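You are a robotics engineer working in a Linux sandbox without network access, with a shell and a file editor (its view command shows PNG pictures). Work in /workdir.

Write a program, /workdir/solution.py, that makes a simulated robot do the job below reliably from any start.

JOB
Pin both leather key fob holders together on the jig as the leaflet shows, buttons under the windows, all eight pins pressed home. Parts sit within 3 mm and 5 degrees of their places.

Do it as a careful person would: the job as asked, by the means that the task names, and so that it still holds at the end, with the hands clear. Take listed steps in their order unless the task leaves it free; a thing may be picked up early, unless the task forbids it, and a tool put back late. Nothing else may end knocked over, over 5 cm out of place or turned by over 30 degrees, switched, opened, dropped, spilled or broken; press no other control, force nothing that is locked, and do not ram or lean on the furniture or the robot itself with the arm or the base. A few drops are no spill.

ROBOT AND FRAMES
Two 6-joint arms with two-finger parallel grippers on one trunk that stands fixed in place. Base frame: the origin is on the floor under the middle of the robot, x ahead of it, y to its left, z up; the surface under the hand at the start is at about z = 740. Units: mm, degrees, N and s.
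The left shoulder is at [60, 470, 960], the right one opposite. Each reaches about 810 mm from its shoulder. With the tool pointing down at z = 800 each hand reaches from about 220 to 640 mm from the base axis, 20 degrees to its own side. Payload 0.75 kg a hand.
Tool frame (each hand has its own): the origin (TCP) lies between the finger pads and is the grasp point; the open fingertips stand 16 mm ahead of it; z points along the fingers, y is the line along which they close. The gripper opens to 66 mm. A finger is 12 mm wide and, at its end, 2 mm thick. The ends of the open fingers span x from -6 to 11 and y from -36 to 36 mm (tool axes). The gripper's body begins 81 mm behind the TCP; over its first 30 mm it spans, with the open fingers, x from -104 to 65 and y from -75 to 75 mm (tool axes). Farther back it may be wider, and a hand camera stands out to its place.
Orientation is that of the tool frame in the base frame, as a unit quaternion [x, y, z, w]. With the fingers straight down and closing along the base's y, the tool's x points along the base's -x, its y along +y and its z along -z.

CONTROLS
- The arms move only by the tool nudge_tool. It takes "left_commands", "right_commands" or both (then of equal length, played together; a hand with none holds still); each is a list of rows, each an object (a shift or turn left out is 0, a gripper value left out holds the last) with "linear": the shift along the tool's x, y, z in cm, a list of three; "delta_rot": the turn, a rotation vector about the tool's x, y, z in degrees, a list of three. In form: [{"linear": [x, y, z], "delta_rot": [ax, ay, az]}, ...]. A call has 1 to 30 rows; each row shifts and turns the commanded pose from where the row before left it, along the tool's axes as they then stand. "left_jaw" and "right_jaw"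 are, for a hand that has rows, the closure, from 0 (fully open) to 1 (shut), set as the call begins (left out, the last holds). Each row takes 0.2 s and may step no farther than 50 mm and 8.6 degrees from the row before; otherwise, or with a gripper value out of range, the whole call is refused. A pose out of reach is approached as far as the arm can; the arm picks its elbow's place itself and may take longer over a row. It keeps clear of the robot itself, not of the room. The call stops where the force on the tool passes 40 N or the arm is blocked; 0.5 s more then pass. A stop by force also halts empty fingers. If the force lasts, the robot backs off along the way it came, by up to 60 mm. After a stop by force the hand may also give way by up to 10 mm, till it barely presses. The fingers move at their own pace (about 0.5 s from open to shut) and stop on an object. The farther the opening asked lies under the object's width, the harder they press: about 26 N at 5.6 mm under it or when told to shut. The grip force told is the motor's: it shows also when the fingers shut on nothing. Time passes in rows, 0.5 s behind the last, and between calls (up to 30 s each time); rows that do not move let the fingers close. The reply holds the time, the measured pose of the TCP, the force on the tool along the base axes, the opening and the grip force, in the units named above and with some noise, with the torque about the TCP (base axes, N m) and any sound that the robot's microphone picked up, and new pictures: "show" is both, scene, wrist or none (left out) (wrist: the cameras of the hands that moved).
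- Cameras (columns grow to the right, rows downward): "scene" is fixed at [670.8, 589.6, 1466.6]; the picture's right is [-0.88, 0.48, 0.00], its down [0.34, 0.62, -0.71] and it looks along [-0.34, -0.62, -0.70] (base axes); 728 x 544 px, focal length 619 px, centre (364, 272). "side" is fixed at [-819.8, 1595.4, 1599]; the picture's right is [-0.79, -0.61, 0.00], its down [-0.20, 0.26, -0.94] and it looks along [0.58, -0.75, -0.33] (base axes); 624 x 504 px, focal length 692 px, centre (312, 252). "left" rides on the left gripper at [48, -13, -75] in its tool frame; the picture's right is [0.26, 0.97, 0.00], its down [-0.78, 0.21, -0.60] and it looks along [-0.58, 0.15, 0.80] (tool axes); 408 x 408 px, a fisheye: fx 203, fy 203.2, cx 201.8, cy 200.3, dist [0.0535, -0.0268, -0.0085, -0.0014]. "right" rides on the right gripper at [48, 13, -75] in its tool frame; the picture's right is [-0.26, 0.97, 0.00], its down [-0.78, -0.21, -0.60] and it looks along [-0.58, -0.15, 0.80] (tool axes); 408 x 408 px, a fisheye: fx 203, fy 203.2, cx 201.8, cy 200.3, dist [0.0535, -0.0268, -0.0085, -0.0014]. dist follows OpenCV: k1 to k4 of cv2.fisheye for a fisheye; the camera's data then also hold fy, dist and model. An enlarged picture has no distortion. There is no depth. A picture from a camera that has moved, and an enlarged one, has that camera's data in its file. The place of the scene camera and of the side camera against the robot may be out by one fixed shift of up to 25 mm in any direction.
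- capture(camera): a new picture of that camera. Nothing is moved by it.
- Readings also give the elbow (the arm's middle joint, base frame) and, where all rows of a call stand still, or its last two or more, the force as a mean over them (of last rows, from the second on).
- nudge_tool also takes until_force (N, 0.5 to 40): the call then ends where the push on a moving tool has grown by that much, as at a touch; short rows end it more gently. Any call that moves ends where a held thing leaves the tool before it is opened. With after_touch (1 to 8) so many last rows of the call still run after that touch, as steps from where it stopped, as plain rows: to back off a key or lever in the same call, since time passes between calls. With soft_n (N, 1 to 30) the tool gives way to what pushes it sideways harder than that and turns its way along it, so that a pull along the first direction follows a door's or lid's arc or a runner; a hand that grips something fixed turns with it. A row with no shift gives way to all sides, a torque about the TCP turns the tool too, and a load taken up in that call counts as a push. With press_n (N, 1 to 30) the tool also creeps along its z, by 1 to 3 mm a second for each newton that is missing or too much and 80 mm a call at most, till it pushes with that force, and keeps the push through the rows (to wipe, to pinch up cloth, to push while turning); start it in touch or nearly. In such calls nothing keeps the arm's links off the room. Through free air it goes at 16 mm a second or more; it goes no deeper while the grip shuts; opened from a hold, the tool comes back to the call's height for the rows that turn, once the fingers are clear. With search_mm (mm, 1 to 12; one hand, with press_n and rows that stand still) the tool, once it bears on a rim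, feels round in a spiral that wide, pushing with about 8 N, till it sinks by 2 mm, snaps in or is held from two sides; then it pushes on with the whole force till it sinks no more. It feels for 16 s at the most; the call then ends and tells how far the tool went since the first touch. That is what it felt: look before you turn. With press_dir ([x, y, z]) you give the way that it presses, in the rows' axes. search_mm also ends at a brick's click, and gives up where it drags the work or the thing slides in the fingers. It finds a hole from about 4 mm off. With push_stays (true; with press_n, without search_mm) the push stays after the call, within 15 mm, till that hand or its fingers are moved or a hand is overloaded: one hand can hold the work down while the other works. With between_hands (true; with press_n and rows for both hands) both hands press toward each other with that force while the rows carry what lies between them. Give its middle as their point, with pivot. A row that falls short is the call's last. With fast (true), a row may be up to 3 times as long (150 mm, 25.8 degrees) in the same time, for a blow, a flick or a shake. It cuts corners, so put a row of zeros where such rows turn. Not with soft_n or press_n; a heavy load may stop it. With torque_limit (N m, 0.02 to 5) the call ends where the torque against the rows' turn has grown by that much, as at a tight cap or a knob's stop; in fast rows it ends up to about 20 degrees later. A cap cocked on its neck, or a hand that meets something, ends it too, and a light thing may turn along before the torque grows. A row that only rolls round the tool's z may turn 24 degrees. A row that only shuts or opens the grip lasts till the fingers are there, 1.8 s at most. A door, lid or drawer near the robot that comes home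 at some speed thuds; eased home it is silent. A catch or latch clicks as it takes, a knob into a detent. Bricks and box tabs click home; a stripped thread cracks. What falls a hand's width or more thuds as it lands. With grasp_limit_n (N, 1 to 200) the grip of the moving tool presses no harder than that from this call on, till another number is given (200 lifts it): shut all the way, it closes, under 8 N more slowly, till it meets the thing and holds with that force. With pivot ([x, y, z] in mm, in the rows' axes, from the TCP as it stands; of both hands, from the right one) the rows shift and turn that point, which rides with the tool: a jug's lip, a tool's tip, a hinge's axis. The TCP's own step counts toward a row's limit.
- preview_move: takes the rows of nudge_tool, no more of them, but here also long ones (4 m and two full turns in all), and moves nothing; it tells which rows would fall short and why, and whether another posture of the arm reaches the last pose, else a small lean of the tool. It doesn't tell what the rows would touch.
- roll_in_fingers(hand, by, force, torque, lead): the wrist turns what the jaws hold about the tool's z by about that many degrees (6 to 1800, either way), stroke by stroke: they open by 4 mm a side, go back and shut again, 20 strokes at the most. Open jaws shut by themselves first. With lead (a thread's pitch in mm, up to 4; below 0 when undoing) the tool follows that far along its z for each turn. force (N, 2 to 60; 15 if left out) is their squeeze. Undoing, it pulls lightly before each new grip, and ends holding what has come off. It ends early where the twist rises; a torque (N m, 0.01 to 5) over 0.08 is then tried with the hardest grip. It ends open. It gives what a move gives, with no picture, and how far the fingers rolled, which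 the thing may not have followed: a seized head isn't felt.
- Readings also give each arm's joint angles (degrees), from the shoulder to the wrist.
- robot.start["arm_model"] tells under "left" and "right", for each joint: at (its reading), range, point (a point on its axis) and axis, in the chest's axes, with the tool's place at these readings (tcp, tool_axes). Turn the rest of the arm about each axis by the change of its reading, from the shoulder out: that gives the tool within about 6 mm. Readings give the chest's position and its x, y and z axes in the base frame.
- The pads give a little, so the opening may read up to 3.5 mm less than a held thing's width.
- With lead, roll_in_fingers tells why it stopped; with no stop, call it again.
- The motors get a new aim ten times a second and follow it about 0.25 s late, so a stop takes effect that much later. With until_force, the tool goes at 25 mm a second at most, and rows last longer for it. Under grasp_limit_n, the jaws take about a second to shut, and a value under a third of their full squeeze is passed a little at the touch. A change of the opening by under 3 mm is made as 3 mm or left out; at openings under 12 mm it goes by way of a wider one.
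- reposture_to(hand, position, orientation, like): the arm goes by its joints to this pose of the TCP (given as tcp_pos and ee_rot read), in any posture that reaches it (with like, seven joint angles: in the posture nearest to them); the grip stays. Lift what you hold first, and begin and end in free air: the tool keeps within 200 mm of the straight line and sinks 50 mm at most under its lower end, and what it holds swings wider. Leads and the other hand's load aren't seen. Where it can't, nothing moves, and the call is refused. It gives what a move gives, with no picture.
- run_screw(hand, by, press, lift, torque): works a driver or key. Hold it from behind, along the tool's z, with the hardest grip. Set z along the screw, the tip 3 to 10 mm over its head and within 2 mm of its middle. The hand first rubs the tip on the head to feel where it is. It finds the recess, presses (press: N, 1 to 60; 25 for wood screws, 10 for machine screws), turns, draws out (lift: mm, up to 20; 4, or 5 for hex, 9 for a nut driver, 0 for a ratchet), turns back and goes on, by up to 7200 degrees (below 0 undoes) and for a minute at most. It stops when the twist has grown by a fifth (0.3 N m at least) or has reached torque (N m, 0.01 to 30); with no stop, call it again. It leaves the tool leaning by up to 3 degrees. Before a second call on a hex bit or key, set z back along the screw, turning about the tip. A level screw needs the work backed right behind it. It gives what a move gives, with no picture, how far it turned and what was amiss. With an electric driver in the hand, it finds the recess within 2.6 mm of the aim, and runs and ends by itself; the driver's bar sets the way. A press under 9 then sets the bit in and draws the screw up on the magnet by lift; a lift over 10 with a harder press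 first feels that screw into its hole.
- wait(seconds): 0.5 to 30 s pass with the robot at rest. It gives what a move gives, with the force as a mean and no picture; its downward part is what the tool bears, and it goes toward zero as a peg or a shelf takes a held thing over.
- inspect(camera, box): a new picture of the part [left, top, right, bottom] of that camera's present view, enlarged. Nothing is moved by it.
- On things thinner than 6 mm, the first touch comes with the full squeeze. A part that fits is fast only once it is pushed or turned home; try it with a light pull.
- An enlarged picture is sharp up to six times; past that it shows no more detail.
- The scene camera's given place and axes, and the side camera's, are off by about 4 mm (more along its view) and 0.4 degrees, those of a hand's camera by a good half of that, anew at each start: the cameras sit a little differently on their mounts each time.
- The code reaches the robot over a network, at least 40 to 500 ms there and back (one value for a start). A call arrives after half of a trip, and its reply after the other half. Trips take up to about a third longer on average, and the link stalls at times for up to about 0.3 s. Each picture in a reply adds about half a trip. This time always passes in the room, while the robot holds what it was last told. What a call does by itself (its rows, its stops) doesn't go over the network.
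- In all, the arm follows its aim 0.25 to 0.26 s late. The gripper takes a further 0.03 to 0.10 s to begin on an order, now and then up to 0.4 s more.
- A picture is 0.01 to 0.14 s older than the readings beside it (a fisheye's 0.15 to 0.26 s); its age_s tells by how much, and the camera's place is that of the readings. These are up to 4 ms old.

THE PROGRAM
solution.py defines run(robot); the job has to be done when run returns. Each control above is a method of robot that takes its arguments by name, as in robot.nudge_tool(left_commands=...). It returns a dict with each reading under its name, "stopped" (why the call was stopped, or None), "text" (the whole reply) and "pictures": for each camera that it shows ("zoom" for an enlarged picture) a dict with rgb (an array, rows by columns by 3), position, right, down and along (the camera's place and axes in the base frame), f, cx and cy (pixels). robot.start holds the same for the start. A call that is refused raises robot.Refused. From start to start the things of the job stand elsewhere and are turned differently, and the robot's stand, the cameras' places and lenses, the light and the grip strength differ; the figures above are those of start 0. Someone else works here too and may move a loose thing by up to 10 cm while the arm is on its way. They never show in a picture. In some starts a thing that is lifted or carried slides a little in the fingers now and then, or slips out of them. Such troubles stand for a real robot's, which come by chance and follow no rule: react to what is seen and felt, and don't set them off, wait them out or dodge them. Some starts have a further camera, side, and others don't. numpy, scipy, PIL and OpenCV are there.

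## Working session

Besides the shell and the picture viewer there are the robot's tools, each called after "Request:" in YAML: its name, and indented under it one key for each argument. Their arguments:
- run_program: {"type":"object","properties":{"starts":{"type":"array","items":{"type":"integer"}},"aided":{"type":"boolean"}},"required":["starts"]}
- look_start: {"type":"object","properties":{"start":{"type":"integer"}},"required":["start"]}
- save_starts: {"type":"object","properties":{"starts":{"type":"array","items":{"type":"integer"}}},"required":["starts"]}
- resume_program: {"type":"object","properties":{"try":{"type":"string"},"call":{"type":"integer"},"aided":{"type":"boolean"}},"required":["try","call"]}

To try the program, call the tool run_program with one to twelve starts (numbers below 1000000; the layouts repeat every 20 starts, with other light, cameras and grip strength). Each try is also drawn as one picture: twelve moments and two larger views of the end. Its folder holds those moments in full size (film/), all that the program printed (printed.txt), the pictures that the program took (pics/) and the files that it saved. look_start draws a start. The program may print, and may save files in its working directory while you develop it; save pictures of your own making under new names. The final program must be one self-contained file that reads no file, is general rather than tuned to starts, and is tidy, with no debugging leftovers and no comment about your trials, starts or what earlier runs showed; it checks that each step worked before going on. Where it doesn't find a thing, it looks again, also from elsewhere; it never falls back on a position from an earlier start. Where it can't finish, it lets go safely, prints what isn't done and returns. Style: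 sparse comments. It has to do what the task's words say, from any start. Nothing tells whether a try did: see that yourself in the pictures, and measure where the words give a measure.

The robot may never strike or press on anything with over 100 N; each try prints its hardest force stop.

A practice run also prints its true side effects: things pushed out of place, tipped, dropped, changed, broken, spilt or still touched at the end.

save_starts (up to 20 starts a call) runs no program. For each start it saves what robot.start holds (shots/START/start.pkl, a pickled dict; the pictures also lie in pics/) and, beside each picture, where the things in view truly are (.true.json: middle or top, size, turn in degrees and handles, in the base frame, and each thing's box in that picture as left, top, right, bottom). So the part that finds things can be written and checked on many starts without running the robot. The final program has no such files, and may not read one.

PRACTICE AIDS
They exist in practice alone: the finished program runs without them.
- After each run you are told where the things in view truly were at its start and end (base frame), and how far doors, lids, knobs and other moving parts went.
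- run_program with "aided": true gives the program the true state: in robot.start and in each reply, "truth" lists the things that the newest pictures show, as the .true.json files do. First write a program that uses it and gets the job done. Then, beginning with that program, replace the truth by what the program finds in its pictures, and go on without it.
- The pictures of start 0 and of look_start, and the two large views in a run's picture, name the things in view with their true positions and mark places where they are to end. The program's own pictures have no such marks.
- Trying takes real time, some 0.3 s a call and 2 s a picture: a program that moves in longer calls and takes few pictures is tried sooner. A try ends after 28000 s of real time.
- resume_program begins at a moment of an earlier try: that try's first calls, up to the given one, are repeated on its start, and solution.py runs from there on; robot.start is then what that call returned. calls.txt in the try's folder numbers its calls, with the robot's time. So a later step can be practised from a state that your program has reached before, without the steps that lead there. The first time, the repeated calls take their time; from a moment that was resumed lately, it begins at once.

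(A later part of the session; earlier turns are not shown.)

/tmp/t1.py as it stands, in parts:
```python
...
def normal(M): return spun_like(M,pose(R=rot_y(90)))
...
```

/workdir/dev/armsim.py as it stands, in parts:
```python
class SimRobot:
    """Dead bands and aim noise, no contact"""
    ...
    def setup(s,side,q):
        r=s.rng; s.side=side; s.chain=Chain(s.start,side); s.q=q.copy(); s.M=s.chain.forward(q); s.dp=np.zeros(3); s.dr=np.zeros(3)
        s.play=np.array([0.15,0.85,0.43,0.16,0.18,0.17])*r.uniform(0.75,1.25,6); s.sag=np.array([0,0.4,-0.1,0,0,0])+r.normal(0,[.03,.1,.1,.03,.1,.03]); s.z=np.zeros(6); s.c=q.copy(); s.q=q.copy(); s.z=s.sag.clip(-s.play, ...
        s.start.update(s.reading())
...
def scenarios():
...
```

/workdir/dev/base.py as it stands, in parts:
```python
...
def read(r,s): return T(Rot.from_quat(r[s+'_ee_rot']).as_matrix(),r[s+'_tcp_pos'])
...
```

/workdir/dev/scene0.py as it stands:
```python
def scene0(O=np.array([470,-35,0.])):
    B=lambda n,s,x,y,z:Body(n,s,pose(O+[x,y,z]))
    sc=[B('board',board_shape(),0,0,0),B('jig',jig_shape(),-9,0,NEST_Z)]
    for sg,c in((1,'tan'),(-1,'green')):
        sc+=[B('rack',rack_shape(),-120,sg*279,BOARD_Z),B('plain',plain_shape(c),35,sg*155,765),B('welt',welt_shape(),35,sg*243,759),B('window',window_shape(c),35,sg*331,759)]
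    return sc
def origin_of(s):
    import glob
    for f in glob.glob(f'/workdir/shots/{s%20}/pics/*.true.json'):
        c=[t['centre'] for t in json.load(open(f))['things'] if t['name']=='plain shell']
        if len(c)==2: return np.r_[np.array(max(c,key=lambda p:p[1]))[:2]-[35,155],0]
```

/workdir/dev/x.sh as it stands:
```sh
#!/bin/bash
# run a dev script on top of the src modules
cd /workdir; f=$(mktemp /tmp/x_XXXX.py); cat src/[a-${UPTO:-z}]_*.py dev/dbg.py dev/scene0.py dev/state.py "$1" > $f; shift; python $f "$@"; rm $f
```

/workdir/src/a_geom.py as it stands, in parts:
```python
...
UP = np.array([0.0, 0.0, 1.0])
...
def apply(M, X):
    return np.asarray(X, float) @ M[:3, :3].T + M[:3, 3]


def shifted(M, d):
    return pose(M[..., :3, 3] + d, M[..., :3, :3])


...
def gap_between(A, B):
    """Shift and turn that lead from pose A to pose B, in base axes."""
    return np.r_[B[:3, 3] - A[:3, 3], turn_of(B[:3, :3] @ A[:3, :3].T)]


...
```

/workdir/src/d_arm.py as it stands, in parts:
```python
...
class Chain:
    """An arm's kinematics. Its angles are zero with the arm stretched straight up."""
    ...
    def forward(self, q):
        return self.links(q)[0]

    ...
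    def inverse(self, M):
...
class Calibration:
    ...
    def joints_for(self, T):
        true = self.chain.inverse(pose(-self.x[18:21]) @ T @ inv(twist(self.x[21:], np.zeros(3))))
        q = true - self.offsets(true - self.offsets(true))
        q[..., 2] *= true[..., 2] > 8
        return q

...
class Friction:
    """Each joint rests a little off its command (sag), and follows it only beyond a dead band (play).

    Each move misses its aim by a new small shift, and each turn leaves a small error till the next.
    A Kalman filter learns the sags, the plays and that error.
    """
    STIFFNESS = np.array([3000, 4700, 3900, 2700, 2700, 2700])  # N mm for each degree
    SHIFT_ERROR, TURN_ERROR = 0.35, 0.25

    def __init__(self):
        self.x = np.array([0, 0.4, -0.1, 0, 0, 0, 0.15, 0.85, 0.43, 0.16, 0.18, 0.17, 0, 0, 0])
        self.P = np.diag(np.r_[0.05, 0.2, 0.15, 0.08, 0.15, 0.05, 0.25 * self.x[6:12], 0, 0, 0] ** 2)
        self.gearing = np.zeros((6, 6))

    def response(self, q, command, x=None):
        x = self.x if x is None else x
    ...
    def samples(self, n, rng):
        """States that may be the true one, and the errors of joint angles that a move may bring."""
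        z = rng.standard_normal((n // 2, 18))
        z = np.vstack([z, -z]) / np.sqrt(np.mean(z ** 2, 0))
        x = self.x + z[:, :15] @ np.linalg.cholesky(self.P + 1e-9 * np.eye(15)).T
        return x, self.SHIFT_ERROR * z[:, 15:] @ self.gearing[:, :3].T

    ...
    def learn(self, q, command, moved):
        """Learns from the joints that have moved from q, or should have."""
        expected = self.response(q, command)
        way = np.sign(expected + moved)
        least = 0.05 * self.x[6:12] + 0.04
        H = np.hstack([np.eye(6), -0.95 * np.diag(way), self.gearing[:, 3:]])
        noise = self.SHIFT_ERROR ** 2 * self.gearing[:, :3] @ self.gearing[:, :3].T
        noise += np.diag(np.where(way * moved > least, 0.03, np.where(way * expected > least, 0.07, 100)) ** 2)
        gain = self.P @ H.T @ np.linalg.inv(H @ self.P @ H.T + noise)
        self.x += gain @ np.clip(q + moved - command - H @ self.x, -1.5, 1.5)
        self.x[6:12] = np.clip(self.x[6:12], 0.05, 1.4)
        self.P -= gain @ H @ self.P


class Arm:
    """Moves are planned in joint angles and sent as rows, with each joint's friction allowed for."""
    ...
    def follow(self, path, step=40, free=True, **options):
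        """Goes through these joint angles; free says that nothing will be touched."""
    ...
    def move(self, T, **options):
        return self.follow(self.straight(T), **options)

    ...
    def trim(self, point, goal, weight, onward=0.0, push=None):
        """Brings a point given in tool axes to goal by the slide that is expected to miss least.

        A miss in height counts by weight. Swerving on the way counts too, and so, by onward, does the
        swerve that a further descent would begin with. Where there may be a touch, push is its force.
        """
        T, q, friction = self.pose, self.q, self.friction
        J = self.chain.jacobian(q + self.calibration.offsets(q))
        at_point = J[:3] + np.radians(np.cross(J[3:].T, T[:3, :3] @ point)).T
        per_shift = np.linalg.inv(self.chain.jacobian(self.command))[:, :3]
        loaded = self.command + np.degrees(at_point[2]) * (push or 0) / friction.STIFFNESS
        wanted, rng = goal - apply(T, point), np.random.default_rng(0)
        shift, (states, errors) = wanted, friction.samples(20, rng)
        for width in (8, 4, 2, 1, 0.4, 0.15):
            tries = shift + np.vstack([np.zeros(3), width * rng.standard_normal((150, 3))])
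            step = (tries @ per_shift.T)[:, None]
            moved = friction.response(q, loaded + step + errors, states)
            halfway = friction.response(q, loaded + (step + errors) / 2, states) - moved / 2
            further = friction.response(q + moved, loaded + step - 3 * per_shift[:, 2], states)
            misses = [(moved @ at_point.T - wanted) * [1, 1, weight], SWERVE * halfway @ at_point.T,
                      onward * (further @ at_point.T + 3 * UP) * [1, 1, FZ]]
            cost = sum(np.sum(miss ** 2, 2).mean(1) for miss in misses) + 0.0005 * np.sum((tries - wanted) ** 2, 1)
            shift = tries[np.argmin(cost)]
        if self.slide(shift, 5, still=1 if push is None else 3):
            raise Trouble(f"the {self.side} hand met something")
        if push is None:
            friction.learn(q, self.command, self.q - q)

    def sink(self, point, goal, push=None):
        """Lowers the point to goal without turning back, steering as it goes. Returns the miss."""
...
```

```bash
cd /workdir && cat dev/armsim.py /tmp/t3.py /tmp/t4.py dev/state.py dev/base.py dev/dbg.py; ls runs
```

```text
class SimRobot:
    """Dead bands and aim noise, no contact"""
    def __init__(s,seed):
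        s.start=pickle.load(open('/workdir/shots/1/start.pkl','rb')); s.rng=np.random.default_rng(seed); s.calls=0; s.path=[]
    def setup(s,side,q):
        r=s.rng; s.side=side; s.chain=Chain(s.start,side); s.q=q.copy(); s.M=s.chain.forward(q); s.dp=np.zeros(3); s.dr=np.zeros(3)
        s.play=np.array([0.15,0.85,0.43,0.16,0.18,0.17])*r.uniform(0.75,1.25,6); s.sag=np.array([0,0.4,-0.1,0,0,0])+r.normal(0,[.03,.1,.1,.03,.1,.03]); s.z=np.zeros(6); s.c=q.copy(); s.q=q.copy(); s.z=s.sag.clip(-s.play,s.play)
        s.start.update(s.reading())
    def reading(s):
        T=s.chain.forward(s.q); a=(s.q-s.chain.zeros)*s.chain.signs; k=s.side+'_'
        return {k+'finger_gap':10,k+'ft_force':[0,0,0],k+'tcp_pos':T[:3,3].round(1),k+'ee_rot':Rotation.from_matrix(T[:3,:3]).as_quat().round(3),k+'joint angles':np.insert(a,2,0).round(1),'stopped':None}
    def wait(s,**k): return s.reading()
    def nudge_tool(s,**k):
        s.calls+=1; s.path=[]; rows=k[s.side+'_commands']
        if any(any(r['linear']) for r in rows): s.dp=s.rng.normal(0,0.35,3)
        if any(np.abs(r.get('delta_rot',0)).max()>0.05 for r in rows): s.dr=s.rng.normal(0,0.25,3)
        for r in rows:
            s.M=s.M@pose(np.array(r['linear'])*10,turn(r.get('delta_rot',[0,0,0])))
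            c=s.chain.inverse(pose(s.M[:3,3]+s.dp,turn(s.dr)@s.M[:3,:3]))
            for t in (.25,.5,.75,1):
                ct=s.c+(c-s.c)*t; 
                s.z=np.clip(s.z+(c-s.c)/4,-s.play,s.play); s.q=ct+s.sag-0.95*s.z; s.path.append(s.q)
            s.c=c
        return s.reading()
def scenarios():
    b=load_bench('runs/012_start1'); out=[]; rng=np.random.default_rng(1); arm=b.arms[1]
    while len(out)<60:
        pin=len(out)%2; at=np.array([rng.uniform(420,600),rng.uniform(-200,50),800.])
        R=tool_axes(rng.uniform(-30,110),rng.uniform(45,60) if pin else rng.uniform(10,40),180 if pin or rng.random()<.7 else 0)
        point=np.array([3.5,0,13])+R.T@[0,0,-34.5 if pin else 0]; T=pose(at-R@point,R)
        if min(arm.chain.room(arm.chain.inverse(shifted(T,h*UP))) for h in (0,40))>12: out.append((T,point))
    return out
exec(open('/workdir/dev/armsim.py').read())
np.set_printoptions(precision=2,suppress=True,linewidth=200)
S=scenarios()
def test():
    res=[]
    for k,(T,point) in enumerate(S*2):
        r=SimRobot(k); ch=Chain(r.start,'right'); r.setup('right',ch.inverse(shifted(T,[-20,-30,60]))); arm=Arm(r,'right'); rng=r.rng
        goal=apply(T,point)
        arm.move(shifted(T,np.r_[rng.normal(0,1.5,2),22]))
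        arm.move(shifted(T,14*UP)); c0=r.calls
        arm.sink(point,goal+5*UP); goal=goal+np.r_[rng.normal(0,.25,2),0]
        m=arm.sink(point,goal+1.2*UP); c=r.calls-c0; worst=0
        for d in (2,4.5,7,10):
            arm.trim(point,goal-d*UP,0.8,ONWARD,0)
            P=np.array([apply(ch.forward(q),point) for q in r.path])-goal; worst=max(worst,np.hypot(*P[:,:2].T).max())
        res.append((np.hypot(*m[:2]),m[2],c,worst,(apply(arm.pose,point)-goal)[2]+10))
    res=np.array(res); pc=lambda a:np.percentile(a,[50,90,98])
    return 'gate %s z %s calls %s worst %s zend %s'%(pc(res[:,0]),np.percentile(res[:,1],[2,50,98]),pc(res[:,2]),pc(res[:,3]),pc(res[:,4]))
for SWERVE,ONWARD,FZ in ((0,0,0),(0.5,0.7,0.3),(0.5,1.5,0.3),(1,1,0.6)): print(SWERVE,ONWARD,FZ,test())
print('oracle')
_age=Friction.age
def age(self,J,*a):
    _age(self,J,*a)
Friction.learn=lambda self,*a:(self.x.__setitem__(slice(None),np.r_[R[0].sag,R[0].play,R[0].dr]),self.P.__imul__(0))
R=[None]; _setup=SimRobot.setup
def setup(s,*a): R[0]=s; _setup(s,*a)
SimRobot.setup=setup
for SWERVE,ONWARD,FZ in ((0,0,0),(0.5,0.7,0.3)): print(SWERVE,ONWARD,FZ,test())
exec(open('/workdir/dev/armsim.py').read())
np.set_printoptions(precision=2,suppress=True,linewidth=200)
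S=scenarios(); SWERVE,ONWARD,FZ=0.5,0.7,0.3
for k,(T,point) in list(enumerate(S))[:4]:
    r=SimRobot(k); ch=Chain(r.start,'right'); r.setup('right',ch.inverse(shifted(T,[-20,-30,60]))); arm=Arm(r,'right'); goal=apply(T,point)
    print(ch.inverse(T).round(),'rate',np.linalg.inv(ch.jacobian(ch.inverse(T)))[:,2]*-1)
    arm.move(shifted(T,22*UP)); arm.move(shifted(T,14*UP))
    for h in (8,5,2.5,0,-2.5,-5,-7.5):
        M=r.M; arm.trim(point,goal+h*UP,0.8,ONWARD); f=arm.friction
        print(h,apply(arm.pose,point)-goal,'slide',r.M[:3,3]-M[:3,3],'dp',r.dp,'z',(r.z/r.play).round(1)[:5],'est',((arm.command+f.x[:6]+f.gearing[:,3:]@f.x[12:]-arm.q)/f.x[6:12]).round(1)[:5])
class FakeRobot:
    def __init__(s,n): s.start=pickle.load(open(f'/workdir/shots/{n%20}/start.pkl','rb'))
def load_bench(d):
    n=int(d.split('start')[-1]); b=Bench(FakeRobot(n)); st=pickle.load(open(d+'/state.pkl','rb'))
    for x in b.fixed: x.pose=st['board']@x.pose
    b.leaflet.pose=st['leaflet']; b.loose=[]
    for k,s,M in st['loose']:
        x=Body('pin',b.pin_shape,M) if k=='pin' else b.parts[k,s]; x.pose=M; b.loose.append(x)
    for a,(x,P,c) in zip(b.arms,st['cal']): a.calibration.x,a.calibration.P,a.camera=x,P,c
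    b.platform.pose=pose(np.mean([a.calibration.x[18:21] for a in b.arms],axis=0))
    return b
def describe(T):
    z=T[:3,2]; return 'head %4.0f tilt %3.0f camz %.1f'%(np.degrees(np.arctan2(z[1],z[0])),np.degrees(np.arccos(-z[2])),T[2,0])
def load_views(d):
    """Saved looks: (side, views, bodies)"""
    out=[]; n=int(d.split('start')[-1]); b=Bench(FakeRobot(n))
    for r in pickle.load(open(d+'/views.pkl','rb')):
        if not r['views']: continue
        vs=[]
        for v in r['views']:
            w=View.__new__(View); w.__dict__.update(v); w.rgb=cv2.imdecode(v['rgb'],1).astype(np.float32); vs.append(w)
        arm=b.arms[r['side']=='right']; sc=[]; racks=[x for x in b.fixed if x.kind=='rack']
        for k,s,M in r['bodies']:
            shape=b.pin_shape if k=='pin' else b.parts[k,s].shape if k in LAYERS else [x for x in b.fixed+[b.leaflet,b.platform,arm.palm]+arm.fingers if x.kind==k and x.side==s][0].shape
            sc.append(Body(k,shape,M,s))
        out.append((r,vs,sc))
    return out
import numpy as np, pickle, math
from scipy.spatial.transform import Rotation as Rot
np.set_printoptions(precision=2,suppress=True,linewidth=200)
LOG=[]
def log(tag,r,**kw):
    d={k:v for k,v in r.items() if k!='text'}; d['tag']=tag; d.update(kw); d['text']=r.get('text'); LOG.append(d); return r
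def dump(): pickle.dump(LOG,open('log.pkl','wb'))
def T(R,p):
    M=np.eye(4); M[:3,:3]=R; M[:3,3]=p; return M
def read(r,s): return T(Rot.from_quat(r[s+'_ee_rot']).as_matrix(),r[s+'_tcp_pos'])
def toolR(az,tilt,roll=0):
    return (Rot.from_euler('z',az,degrees=True)*Rot.from_euler('y',180-tilt,degrees=True)*Rot.from_euler('z',roll,degrees=True)).as_matrix()
def rows(A,B,step=25,ang=7,n=None):
    rv=Rot.from_matrix(A[:3,:3].T@B[:3,:3]).as_rotvec()
    if n is None: n=max(1,math.ceil(np.linalg.norm(B[:3,3]-A[:3,3])/step),math.ceil(np.degrees(np.linalg.norm(rv))/ang))
    out=[];R=A[:3,:3].copy(); d=(B[:3,3]-A[:3,3])/n
    for i in range(n):
        out.append({'linear':list(map(float,R.T@d/10)),'delta_rot':list(map(float,np.degrees(rv/n)))})
        R=R@Rot.from_rotvec(rv/n).as_matrix()
    return out
def err(A,B):
    return B[:3,3]-A[:3,3], np.degrees(Rot.from_matrix(B[:3,:3]@A[:3,:3].T).as_rotvec())
class A:
    def __init__(s,robot,side):
        s.r=robot;s.s=side;s.cmd=read(robot.start,side)
    def go(s,B,tag='',hold=0,step=25,n=None,**kw):
        rs=rows(s.cmd,B,step=step,n=n)+[{}]*hold
        for i in range(0,len(rs),30):
            r=s.r.nudge_tool(**{s.s+'_commands':rs[i:i+30]},**kw)
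        s.cmd=B.copy(); s.last=r
        log(tag,r,cmd=B.copy(),side=s.s)
        e=err(B,read(r,s.s))
        if 0: print(tag,r['t'],'cmd',B[:3,3],'err',e[0],e[1],'F',r[s.s+'_ft_force'],'gap',r[s.s+'_finger_gap'],r['stopped'])
        return r
    def by(s,d,**kw):
        B=s.cmd.copy();B[:3,3]+=d; return s.go(B,**kw)
import pickle, json, time, sys, glob, os
np.set_printoptions(precision=2,suppress=True,linewidth=200)
sys.path.insert(0,'/workdir/dev')
from mont import mont
def overlay(v,bodies,scene,scale=1,spacing=3):
    e=Edges(v,bodies,scene,3,spacing); im=cv2.resize(v.rgb.astype(np.uint8),None,fx=scale,fy=scale,interpolation=cv2.INTER_CUBIC)
    if len(e):
        ok=((e.peaks>0.25)&(np.abs(e.places)<1.5)).any(1)
        for p,o in zip(e.uv,ok): cv2.circle(im,(int(round((p[0]*scale-.5)*16)),int(round((p[1]*scale-.5)*16))),14,(0,255,255) if o else (255,0,0),-1,cv2.LINE_AA,4)
    return im
002_start5
003_start0
004_start0
005_start0
006_start19
006_start4
006_start8
007_start0
008_start21
009_start0
009_start21
010_start22
011_start0
012_start0
012_start1
012_start11
012_start12
012_start13
012_start15
012_start2
012_start3
012_start4
012_start7
013_start0
014_start0
015_start0
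016_start0
017_start0
018_start0
019_start0
020_start0
021_start1
021_start2
022_start1
022_start3
022_start4
023_start1
023_start4
024_start1
024_start4
025_start1
026_start1
026_start3
026_start4
027_start1
028_start1
029_start1
030_start1
031_start1
032_start1
```

View /workdir/start0/pics/000_scene.png

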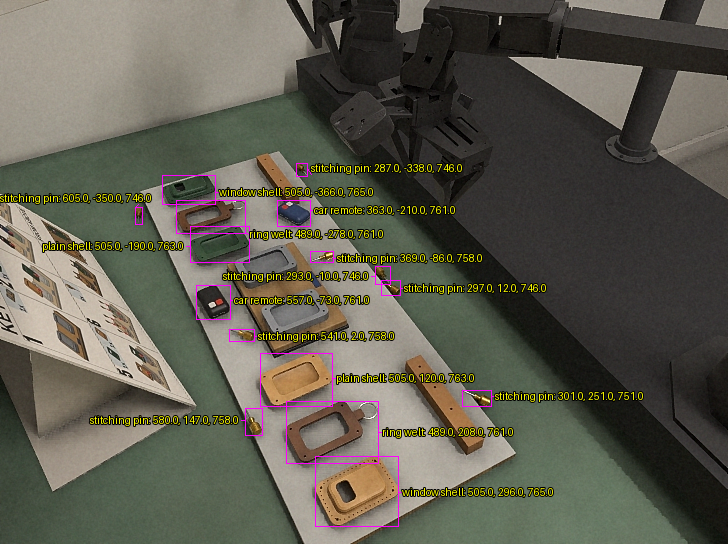

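```bash
cd /workdir && ls runs/027_start1 | head -50; ls runs/027_start1/film; grep -n "DOWN\|RESULT\|AT GATE\|HOLE\|PICK" runs/027_start1/dbg.txt | head -40; cat runs/027_start1/printed.txt | head
```

```text
calls.txt
ck0603.pkl
ck0625.pkl
ck0630.pkl
ck0673.pkl
ck0690.pkl
ck0695.pkl
dbg.txt
film
film.png
joints.txt
o001_reg.jpg
o002_refit.jpg
o003_reg.jpg
o004_refit.jpg
o005_reg.jpg
o006_hold.jpg
o007_hold.jpg
o008_reg.jpg
o009_hold.jpg
o010_hold.jpg
o011_reg.jpg
o012_hold.jpg
o013_hold.jpg
o014_reg.jpg
o015_hold.jpg
o016_hold.jpg
o017_reg.jpg
o018_hold.jpg
o019_hold.jpg
o020_reg.jpg
o021_hold.jpg
o022_hold.jpg
o023_reg.jpg
o024_result.jpg
o025_reg.jpg
o026_refit.jpg
o027_reg.jpg
o028_refit.jpg
o029_reg.jpg
o030_hold.jpg
o031_hold.jpg
o032_reg.jpg
o033_hold.jpg
o034_hold.jpg
o035_reg.jpg
o036_hold.jpg
o037_hold.jpg
o038_reg.jpg
o039_hold.jpg
00_0s.png
01_36s.png
02_83s.png
03_127s.png
04_178s.png
05_248s.png
06_312s.png
07_438s.png
08_603s.png
09_745s.png
10_878s.png
11_977s.png
4:[562 0] HOLE -1 [ 36.61 -34.69  27.71] head 10 tilt 60 camz 0.9 0.43
5:[562 0] PICK right brass pin at [-132.03  -64.14  758.08] head -31 pitch 0.0 head -31 tilt 30 camz -0.5 width [12.2] [23.2] cost [0.13]
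27:[603 862] AT GATE [-0.33 -0.2   2.59] lean 0.31
30:[609 872] DOWN 2 [-0.21 -0.49 -1.84] dF [-4.5 -4.5  1.1] None
31:[610 873] DOWN 5 [ 0.03 -0.01 -3.17] dF [-4.6 -5.8  3.1] None
37:[614 877] DOWN 8 [ 1.66 -0.01 -3.75] dF [-4.4 -5.5  3.9] None
38:[615 878] DOWN 11 [ 3.14  0.52 -4.62] dF [-0.5 -1.1  5.1] None
44:[619 882] DOWN 14 [  1.     0.34 -10.41] dF [-7.2 -7.3  5.4] None
45:[620 884] DOWN 17 [  1.94   0.81 -10.59] dF [-5.5 -8.1  7.5] None
46:[621 885] DOWN 19 [  3.88   1.09 -11.1 ] dF [-2.9 -4.6  8.8] None
47:[622 886] DOWN 21 [  4.89   1.56 -12.35] dF [-4.6 -6.4  9.5] None
57:[630 893] RESULT [ 4.14  1.49 -2.39] 12.82 0.54 o024_result.jpg
59:[630 893] HOLE 1 [36.96 35.36 27.87] head 20 tilt 53 camz 0.8 0.73
60:[630 893] PICK right brass pin at [ -80.65 -194.35  758.11] head 154 pitch -0.1 head 154 tilt 38 camz -0.6 width [12.2] [23.2] cost [0.4]
82:[673 953] AT GATE [ 0.18 -0.11  2.2 ] lean 1.12
85:[674 955] DOWN 2 [ 1.01  0.31 -0.53] dF [-1.44 -1.94  1.42] None
86:[675 957] DOWN 5 [ 1.9   1.36 -0.71] dF [2.26 2.46 5.32] None
92:[679 960] DOWN 8 [ 1.73  1.61 -0.87] dF [-0.54  0.36  6.22] None
93:[680 962] DOWN 11 [ 2.28  1.85 -0.96] dF [-1.84  0.46  7.92] None
99:[684 965] DOWN 14 [ 4.69  2.76 -0.96] dF [-2.14 -2.84  8.02] None
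100:[685 967] DOWN 17 [ 5.56  3.19 -1.05] dF [1.16 0.96 9.72] None
101:[686 968] DOWN 19 [ 5.63  3.37 -1.06] dF [ 1.16  1.16 11.32] None
102:[687 969] DOWN 21 [ 6.02  3.52 -1.15] dF [-0.24  0.56 12.62] None
112:[695 976] RESULT [ 1.75 -3.1   0.14] 5.13 0.05 o048_result.jpg
```

```bash
cd /workdir && for d in runs/012_start* runs/026_start* runs/021*; do echo $d $(wc -l < $d/calls.txt) $(ls $d/pics | wc -l) $(stat -c %y $d/calls.txt | cut -c12-19) $(stat -c %w $d | cut -c12-19); done; tail -3 runs/026_start1/calls.txt; grep -h "RESULT\|cpu" runs/026_start*/dbg.txt runs/021_start*/dbg.txt | cut -c1-130
```

```text
runs/012_start0 38 56 00:00:00 18:46:50
runs/012_start1 44 68 00:00:00 18:47:09
runs/012_start11 102 154 00:00:00 18:46:50
runs/012_start12 47 74 00:00:00 18:46:49
runs/012_start13 41 62 00:00:00 18:46:50
runs/012_start15 41 62 00:00:00 18:46:59
runs/012_start2 94 138 00:00:00 18:47:08
runs/012_start3 80 110 00:00:00 18:46:59
runs/012_start4 52 78 00:00:00 18:47:00
runs/012_start7 84 128 00:00:00 18:47:00
runs/026_start1 562 244 00:00:00 20:44:55
runs/026_start3 538 246 00:00:00 20:44:53
runs/026_start4 389 218 00:00:00 20:44:54
runs/021_start1 452 252 00:00:00 20:04:52
runs/021_start2 392 248 00:00:00 20:04:52
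560 802.4 s wait
561 802.6 s capture
562 803.0 s inspect
[125 179] RESULT tan plain shell [-0.09  0.12 -0.14  0.6   0.15 -0.01] 0.95/534 o046_result.jpg
[210 296] RESULT green plain shell [ 0.55 -0.17 -0.01 -0.35  0.01  0.56] 0.98/549 o058_result.jpg
[256 366] RESULT black remote [-0.65  0.93 -0.39  0.32  0.08 -0.31] 0.93/333 o070_result.jpg
[305 437] RESULT blue remote [ 0.36 -0.72 -0.47 -0.73 -0.69 -0.05] 0.99/350 o085_result.jpg
[387 549] RESULT brown welt [-1.12  1.14  0.08  0.27 -0.43 -0.06] 0.86/427 o097_result.jpg
[435 620] RESULT brown welt [-0.15  0.23 -0.05 -0.04 -0.    0.25] 0.73/401 o112_result.jpg
[503 719] RESULT tan window shell [ 0.6   0.71  0.43  0.22 -0.49  0.23] 0.94/474 o124_result.jpg
[562 802] RESULT green window shell [ 0.17 -0.38  0.39 -0.28 -0.35  0.04] 0.94/470 o136_result.jpg
[562 802] cpu 29.45
[148 226] RESULT tan plain shell [ 0.68  0.02  2.04  0.58 -2.5  -0.07] 0.88/508 o054_result.jpg
[219 328] RESULT green plain shell [ 0.14 -0.05 -0.4  -0.2   0.03 -0.16] 0.91/518 o069_result.jpg
[276 403] RESULT blue remote [-0.35  0.64 -0.03 -0.09 -0.42 -0.08] 0.85/304 o084_result.jpg
[332 483] RESULT brown welt [ 0.28  0.78 -0.14  0.13 -0.25  0.17] 0.77/398 o099_result.jpg
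[396 581] RESULT brown welt [ 0.56 -0.05  0.14 -0.12 -0.39 -0.49] 0.83/408 o111_result.jpg
[452 661] RESULT tan window shell [ 0.32  0.88  0.37  0.52 -0.17  0.12] 0.95/432 o123_result.jpg
[538 781] RESULT green window shell [ 1.07 -0.12  0.64 -0.38 -0.43 -0.19] 0.92/449 o135_result.jpg
[538 781] cpu 32.21
[138 176] RESULT tan plain shell [-0.5   0.58  1.98  0.44  3.07  0.22] 0.89/525 o052_result.jpg
[230 284] RESULT green plain shell [0.41 0.41 2.11 3.9  0.01 0.14] 0.94/546 o067_result.jpg
[273 342] RESULT brown welt [-1.02  1.45 -0.19 -0.02 -0.27 -0.46] 0.76/414 o082_result.jpg
[312 396] RESULT brown welt [ 1.07  0.86  0.18 -0.08 -0.11 -0.27] 0.78/400 o094_result.jpg
[352 452] RESULT tan window shell [ 0.11  0.08  0.3   0.43 -0.23 -0.16] 0.90/406 o106_result.jpg
[389 500] RESULT green window shell [ 0.01 -0.36  0.3   0.35  0.32 -0.64] 0.79/382 o118_result.jpg
[389 500] cpu 35.06
[99 144] RESULT tan plain shell [ 0.88 -0.37  0.14  0.51 -0.06  0.44] 0.93/532 o047_result.jpg
[136 200] RESULT green plain shell [ 0.01 -0.1  -0.21 -0.2   0.19  0.09] 0.92/540 o059_result.jpg
[192 281] RESULT black remote [ 0.62 -0.23 -1.19  0.1   0.08 -0.64] 0.91/325 o074_result.jpg
[256 370] RESULT blue remote [ 0.02 -0.33 -1.52 -1.49 -0.74  0.46] 0.96/345 o092_result.jpg
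[303 439] RESULT brown welt [-0.01 -0.21 -0.26  0.28 -0.45  0.02] 0.84/438 o104_result.jpg
[344 504] RESULT brown welt [-0.61 -0.3  -0.7  -0.15 -0.19 -0.06] 0.78/413 o116_result.jpg
[409 597] RESULT tan window shell [ 0.55  0.32  0.52  0.15 -0.5  -0.27] 0.94/463 o128_result.jpg
[450 661] RESULT green window shell [-0.2  -0.09 -0.35 -0.32 -0.26  0.18] 0.89/440 o140_result.jpg
[452 670] cpu 26.73
[139 241] RESULT tan plain shell [-0.02 -0.11  0.17  0.77  0.12 -0.16] 0.85/477 o059_result.jpg
[184 316] RESULT green plain shell [ 0.25 -0.38 -0.12 -0.22  0.2  -0.54] 0.89/491 o071_result.jpg
[221 369] RESULT blue remote [ 0.34  0.26 -1.49 -0.88 -0.44  0.04] 0.91/319 o083_result.jpg
[260 438] RESULT brown welt [-0.4  -0.49 -0.55  0.29  0.39  0.12] 0.80/440 o095_result.jpg
[298 504] RESULT brown welt [ 0.59 -0.17 -0.68 -0.09 -0.21  0.2 ] 0.78/397 o107_result.jpg
[340 578] RESULT tan window shell [ 0.49 -0.32  0.45  0.44 -0.1  -0.14] 0.87/406 o119_result.jpg
[390 661] RESULT green window shell [-0.61 -0.3  -0.35 -0.49 -0.08 -0.1 ] 0.89/435 o134_result.jpg
[392 672] cpu 37.36
```

```bash
cd /workdir && sed -n '/PICK/,$p' runs/026_start3/dbg.txt | cut -c1-170 | head -70
```

```text
[94 156] PICK left tan plain shell at [ 35. 155. 765.] rot [0. 0. 0.] head -0 tilt 30 camz 0.5 width [58.] [66.] cost [1.2]
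[97 162]   reg left [ 0.83  0.58  0.24  0.06 -0.12 -0.07] 0.75/322 o043_reg.jpg
[98 162]   refit [ 0.03 -0.03 -0.07  0.31  0.12 -0.05] 0.93/558 o044_refit.jpg
[100 167]   home_in (1.2,) [ 2.44  1.62 12.99] -> [-0.04 -0.25  0.87] 2 calls True dF [ 3.38 -4.33  0.82]
[102 168]   reg left [ 0.37  0.01 -0.15 -0.05  0.   -0.01] 0.72/320 o045_reg.jpg
[103 168]   refit [ 0.28 -0.04  0.14 -0.   -0.   -0.  ] 0.92/544 o046_refit.jpg
[105 171]   home_in (1.2, 0.6) [-0.16 -0.02  5.18] -> [-0.55 -0.17  0.44] 2 calls True dF [-0.21 -0.31 -0.51]
[106 173]   jaws 0 56.9 25.2
[107 175] PUT
[110 179]   reg left [ 0.5   0.54 -0.04  0.06 -0.02 -0.01] 0.83/404 o047_reg.jpg
[111 179]   hold moved [-0.08  0.04 -0.25 -0.07 -0.04 -0.09] 0.64/373 gap 56.9 o048_hold.jpg
[111 179]   sharp [0.15 0.22 0.13 0.   0.02 0.04] 0.90/203
[111 179]   hold moved [ 0.    0.   -0.01 -0.   -0.02 -0.  ] 0.64/373 gap 56.9 o049_hold.jpg
[115 186]   home_in (0.7,) [-0.21  0.56 12.54] -> [ 0.19 -0.65  0.15] 4 calls True dF [ 2.92 -4.53 -0.46]
[117 187]   reg left [ 0.11 -0.   -0.   -0.01 -0.01 -0.04] 0.85/378 o050_reg.jpg
[118 187]   hold moved [ 0.01  0.03 -0.07  0.02 -0.01  0.03] 0.73/424 gap 56.9 o051_hold.jpg
[118 187]   sharp [0.1  0.3  0.05 0.03 0.01 0.05] 0.94/179
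[118 187]   hold moved [-0.    0.   -0.    0.01  0.01  0.  ] 0.73/425 gap 56.9 o052_hold.jpg
[122 193]   home_in (0.3, 0.8) [ 0.37 -0.38  1.25] -> [-0.19  0.02  0.73] 4 calls True dF [-0.86  0.84  1.53]
[127 200]   home_in (1.2, 0.8, False, 5) [-0.19  0.02  5.23] -> [ 0.27 -0.59  2.15] 5 calls False dF [ 0.8 -1.5  4. ]
[132 207]   home_in (0.3, 0.8) [ 0.27 -0.59 -2.35] -> [-0.29 -0.1  -1.47] 5 calls True dF [-1.7  2.6 -5.1]
[137 213]   home_in (1.2, 0.8, False, 5) [-0.29 -0.1   3.03] -> [-0.27 -0.66  1.52] 5 calls False dF [ 1.7 -1.4  0.8]
[138 215]   home_in (0.3, 0.8) [-0.27 -0.66 -2.98] -> [ 0.25 -0.19  0.42] 1 calls True dF [-1.6  2.5 -1.4]
[143 222]   home_in (1.2, 0.8, False, 5) [ 0.25 -0.19  4.92] -> [ 0.45 -0.67  2.53] 5 calls False dF [ 3.2 -5.2  0.7]
[144 223]   jaws 66.0 66.0 0.2
[147 226]   reg left [ 0.22  0.2   0.16  0.04 -0.03 -0.05] 0.84/479 o053_reg.jpg
[148 226]   sharp [ 0.13  0.24  0.38  0.03 -0.01  0.06] 0.95/178
[148 226] RESULT tan plain shell [ 0.68  0.02  2.04  0.58 -2.5  -0.07] 0.88/508 o054_result.jpg
[148 226] PICK right green plain shell at [  35. -155.  765.] rot [0. 0. 0.] head -0 tilt 25 camz 0.4 width [58.] [66.] cost [1.]
[154 246]   reg right [ 0.19  0.28  0.02  0.01 -0.07  0.18] 0.79/323 o055_reg.jpg
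[155 246]   refit [-0.2   0.01 -0.06 -0.15  0.11  0.09] 0.81/488 o056_refit.jpg
[157 250]   home_in (1.2,) [ 0.28  1.72 10.33] -> [-0.23  0.54  1.27] 2 calls True dF [ 1.69  1.37 -0.24]
[159 251]   reg right [-0.05 -0.21 -0.44  0.    0.03 -0.03] 0.78/303 o057_reg.jpg
[160 251]   refit [ 0.12  0.11  0.15  0.04 -0.09  0.04] 0.85/486 o058_refit.jpg
[162 255]   home_in (1.2, 0.6) [-0.42  0.1   5.57] -> [ 0.44  0.42 -0.48] 2 calls True dF [-2.21 -1.67  0.51]
[163 257]   jaws 0 56.9 25.5
[164 258] PUT
[167 262]   reg right [ 0.26 -0.19  0.34  0.04 -0.01  0.07] 0.83/390 o059_reg.jpg
[168 262]   hold moved [ 0.31 -0.05  0.2   0.17  0.19  0.28] 0.80/450 gap 56.9 o060_hold.jpg
[168 262]   sharp [ 0.12  0.07 -0.08  0.03  0.04 -0.01] 0.83/208
[168 262]   hold moved [ 0.    0.    0.01  0.03 -0.01  0.02] 0.81/451 gap 56.9 o061_hold.jpg
[170 267]   home_in (0.7,) [ 1.96  0.03 14.01] -> [-0.7  -0.59 -0.75] 2 calls True dF [3.4  3.61 0.69]
[172 268]   reg right [ 0.   -0.3  -0.02  0.    0.01 -0.03] 0.84/369 o062_reg.jpg
[173 268]   hold moved [ 0.01  0.   -0.03 -0.01 -0.04 -0.03] 0.90/500 gap 56.9 o063_hold.jpg
[173 268]   sharp [ 0.02 -0.07 -0.07 -0.02  0.02 -0.06] 0.89/170
[173 268]   hold moved [ 0. -0. -0. -0. -0. -0.] 0.90/500 gap 56.9 o064_hold.jpg
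[177 276]   home_in (0.7,) [-1.94  0.84  7.75] -> [-0.09  0.28  0.98] 3 calls True dF [-1.4 -0.7  1.6]
[179 277]   reg right [ 0.1  -0.13  0.29 -0.01 -0.04  0.07] 0.85/378 o065_reg.jpg
[180 277]   hold moved [-0.   -0.01  0.01  0.01  0.01  0.01] 0.86/479 gap 56.9 o066_hold.jpg
[180 277]   sharp [ 0.15  0.04  0.14  0.01 -0.01 -0.05] 0.85/175
[180 277]   hold moved [ 0.  0.  0.  0. -0.  0.] 0.86/479 gap 56.9 o067_hold.jpg
[192 293]   home_in (0.3, 0.8) [0.28 0.42 2.61] -> [ 0.2  -0.15  0.69] 12 calls True dF [3.33 2.53 0.63]
[197 300]   home_in (1.2, 0.8, False, 5) [ 0.2  -0.15  5.19] -> [ 0.33 -0.02  0.96] 5 calls False dF [-4.2 -4.5  1.2]
[199 304]   home_in (0.3, 0.8) [ 0.33 -0.02 -3.54] -> [-0.16 -0.02  0.57] 2 calls True dF [ 2.   3.3 -2.9]
[204 310]   home_in (1.2, 0.8, False, 5) [-0.16 -0.02  5.07] -> [0.09 0.27 1.95] 5 calls False dF [-0.9 -0.4  2.6]
[209 318]   home_in (0.3, 0.8) [ 0.09  0.27 -2.55] -> [ 0.08 -0.26  0.14] 5 calls True dF [ 1.5  0.7 -2. ]
[214 324]   home_in (1.2, 0.8, False, 5) [ 0.08 -0.26  4.64] -> [ 0.18 -0.1   1.21] 5 calls False dF [-2.7 -3.5  2.1]
[215 326]   jaws 66.0 66.0 0.1
[218 328]   reg right [ 0.08 -0.12 -0.05  0.01  0.01  0.06] 0.83/436 o068_reg.jpg
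[219 328]   sharp [ 0.08 -0.02  0.15 -0.   -0.01 -0.04] 0.91/213
[219 328] RESULT green plain shell [ 0.14 -0.05 -0.4  -0.2   0.03 -0.16] 0.91/518 o069_result.jpg
[219 328] NO PLAN black remote
[219 328] PICK right blue remote at [-125.74  -31.83  760.75] rot [   0.49   -0.11 -119.2 ] head -118 tilt 10 camz 0.2 width [35.] [49.] cost [0.82]
[222 336]   reg right [-0.56 -0.08  0.   -0.1  -0.15  0.1 ] 0.73/431 o070_reg.jpg
[223 336]   refit [ 0.59  0.81  0.16 -0.13  0.3   0.13] 1.00/372 o071_refit.jpg
[226 341]   home_in (1.2,) [ 1.05 -1.94 13.96] -> [-0.16 -0.22  0.31] 3 calls True dF [-1.06 -0.56  0.96]
[228 342]   reg right [-0.09 -0.02 -0.24 -0.07 -0.05 -0.02] 0.76/437 o072_reg.jpg
[229 342]   refit [-0.03 -0.04  0.05  0.01  0.02 -0.01] 1.00/381 o073_refit.jpg
[236 353]   home_in (1.2, 0.6) [-0.1   0.09 12.29] -> [-0.33  0.07  0.59] 7 calls True dF [1.24 3.15 0.21]
[237 355]   jaws 0 34.0 24.9
```

```bash
cd /workdir && python - <<'X'
import re
s=open('src/d_arm.py').read()
s=s.replace("SHIFT_ERROR, TURN_ERROR = 0.35, 0.25","SHIFT_ERROR, TURN_ERROR = np.array([0.22, 0.22, 0.4]), 0.25")
s=s.replace("return x, self.SHIFT_ERROR * z[:, 15:] @ self.gearing[:, :3].T","return x, (self.SHIFT_ERROR * z[:, 15:]) @ self.gearing[:, :3].T")
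s=s.replace("noise = self.SHIFT_ERROR ** 2 * self.gearing[:, :3] @ self.gearing[:, :3].T","noise = (self.gearing[:, :3] * self.SHIFT_ERROR ** 2) @ self.gearing[:, :3].T")
s=s.replace("0.0005 * np.sum((tries - wanted) ** 2, 1)","THRIFT * np.sum((tries - wanted) ** 2, 1)")
open('src/d_arm.py','w').write(s)
s=open('dev/armsim.py').read()
s=s.replace("s.dp=s.rng.normal(0,0.35,3)","s.dp=s.rng.normal(0,1,3)*[.2,.2,.4]")
open('dev/armsim.py','w').write(s)
X
cat > /tmp/t5.py <<'X'
exec(open('/workdir/dev/armsim.py').read())
np.set_printoptions(precision=2,suppress=True,linewidth=200)
S=scenarios()
def rise(arm,h):
    start=arm.pose; arm.follow([arm.calibration.joints_for(shifted(start,x*UP)) for x in np.linspace(0,h,4)[1:]],free=False)
def test(tol=0.35):
    global THRIFT
    res=[]
    for k,(T,point) in enumerate(S):
        r=SimRobot(k); ch=Chain(r.start,'right'); r.setup('right',ch.inverse(shifted(T,[-20,-30,60]))); arm=Arm(r,'right'); rng=r.rng
        goal=apply(T,point); THRIFT=TH1
        arm.move(shifted(T,np.r_[rng.normal(0,1.5,2),22]))
        arm.move(shifted(T,14*UP)); c0=r.calls
        for n in range(6):
            m=arm.sink(point,goal+1.5*UP)
            if np.abs(m[:2]).max()<tol+0.05*n and abs(m[2])<1: break
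            arm.move(shifted(T,22*UP)); arm.move(shifted(T,14*UP))
        c=r.calls-c0; path=[]; THRIFT=TH2; yaw=gap_between(T,arm.pose)[3:]
        for _ in range(8):
            z=apply(arm.pose,point)[2]-goal[2]
            if z<-10: break
            arm.trim(point,goal+(z-3)*UP,0.8,ONWARD,0)
            path+=[apply(ch.forward(q),point)-goal for q in r.path]
        path=np.array(path); lat=np.hypot(*path[:,:2].T)
        cross=[lat[np.argmax(path[:,2]<z)] for z in (0,-3,-8)]
        res.append((np.hypot(*m[:2]),n,c,*cross,lat.max(),np.linalg.norm(yaw[:2]),abs(yaw[2])))
    res=np.array(res); pc=lambda a:np.percentile(a,[50,90,98])
    return ' '.join('%s %s'%(n,pc(res[:,i])) for i,n in enumerate('gate rounds calls x0 x3 x8 worst tilt yaw'.split()))
FZ=0.3
for SWERVE,ONWARD,TH1,TH2 in ((0.5,0.7,.0005,.0005),(0.5,0.7,.003,.02),(0.5,0.7,.01,.05),(0.5,0,.003,.02),(0.5,1.5,.003,.1),(0,0.7,.001,.03)): print(SWERVE,ONWARD,TH1,TH2,test(),flush=True)
X
time dev/x.sh /tmp/t5.py
```

```text
0.5 0.7 0.0005 0.0005 gate [0.26 0.38 0.44] rounds [0. 2. 3.] calls [ 4.   16.2  22.46] x0 [0.27 0.47 0.75] x3 [0.34 0.58 0.79] x8 [0.32 0.74 1.04] worst [0.5  1.41 2.76] tilt [0.35 0.83 1.11] yaw [0.18 0.59 0.79]
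0.5 0.7 0.003 0.02 gate [0.26 0.39 0.49] rounds [0. 3. 4.] calls [ 6.5  19.1  27.28] x0 [0.3  0.5  0.62] x3 [0.34 0.58 0.92] x8 [0.32 0.69 1.09] worst [0.52 1.47 2.52] tilt [0.43 0.96 1.19] yaw [0.25 0.53 0.78]
0.5 0.7 0.01 0.05 gate [0.26 0.39 0.47] rounds [1.   2.1  3.82] calls [ 8.5  20.1  26.82] x0 [0.3  0.55 0.6 ] x3 [0.31 0.59 0.88] x8 [0.34 0.77 1.04] worst [0.47 1.41 1.91] tilt [0.37 0.97 1.15] yaw [0.18 0.48 0.79]
0.5 0 0.003 0.02 gate [0.25 0.38 0.46] rounds [0. 2. 3.] calls [ 4.   17.6  33.82] x0 [0.31 0.52 0.62] x3 [0.4  0.68 0.83] x8 [0.35 0.72 1.08] worst [0.53 1.36 2.25] tilt [0.4  0.89 1.06] yaw [0.26 0.54 0.8 ]
0.5 1.5 0.003 0.1 gate [0.27 0.42 0.54] rounds [1. 2. 4.] calls [ 8.  19.2 25. ] x0 [0.32 0.48 0.66] x3 [0.31 0.59 0.81] x8 [0.41 0.8  1.2 ] worst [0.51 0.99 1.38] tilt [0.37 0.92 1.21] yaw [0.24 0.54 0.74]
0 0.7 0.001 0.03 gate [0.28 0.38 0.42] rounds [0. 1. 2.] calls [ 4.   11.2  16.82] x0 [0.32 0.52 0.63] x3 [0.33 0.57 0.6 ] x8 [0.33 0.69 1.01] worst [0.55 1.46 2.2 ] tilt [0.43 0.98 1.21] yaw [0.25 0.56 0.8 ]
real	0m30.794s
user	0m30.573s
sys	0m0.396s
```

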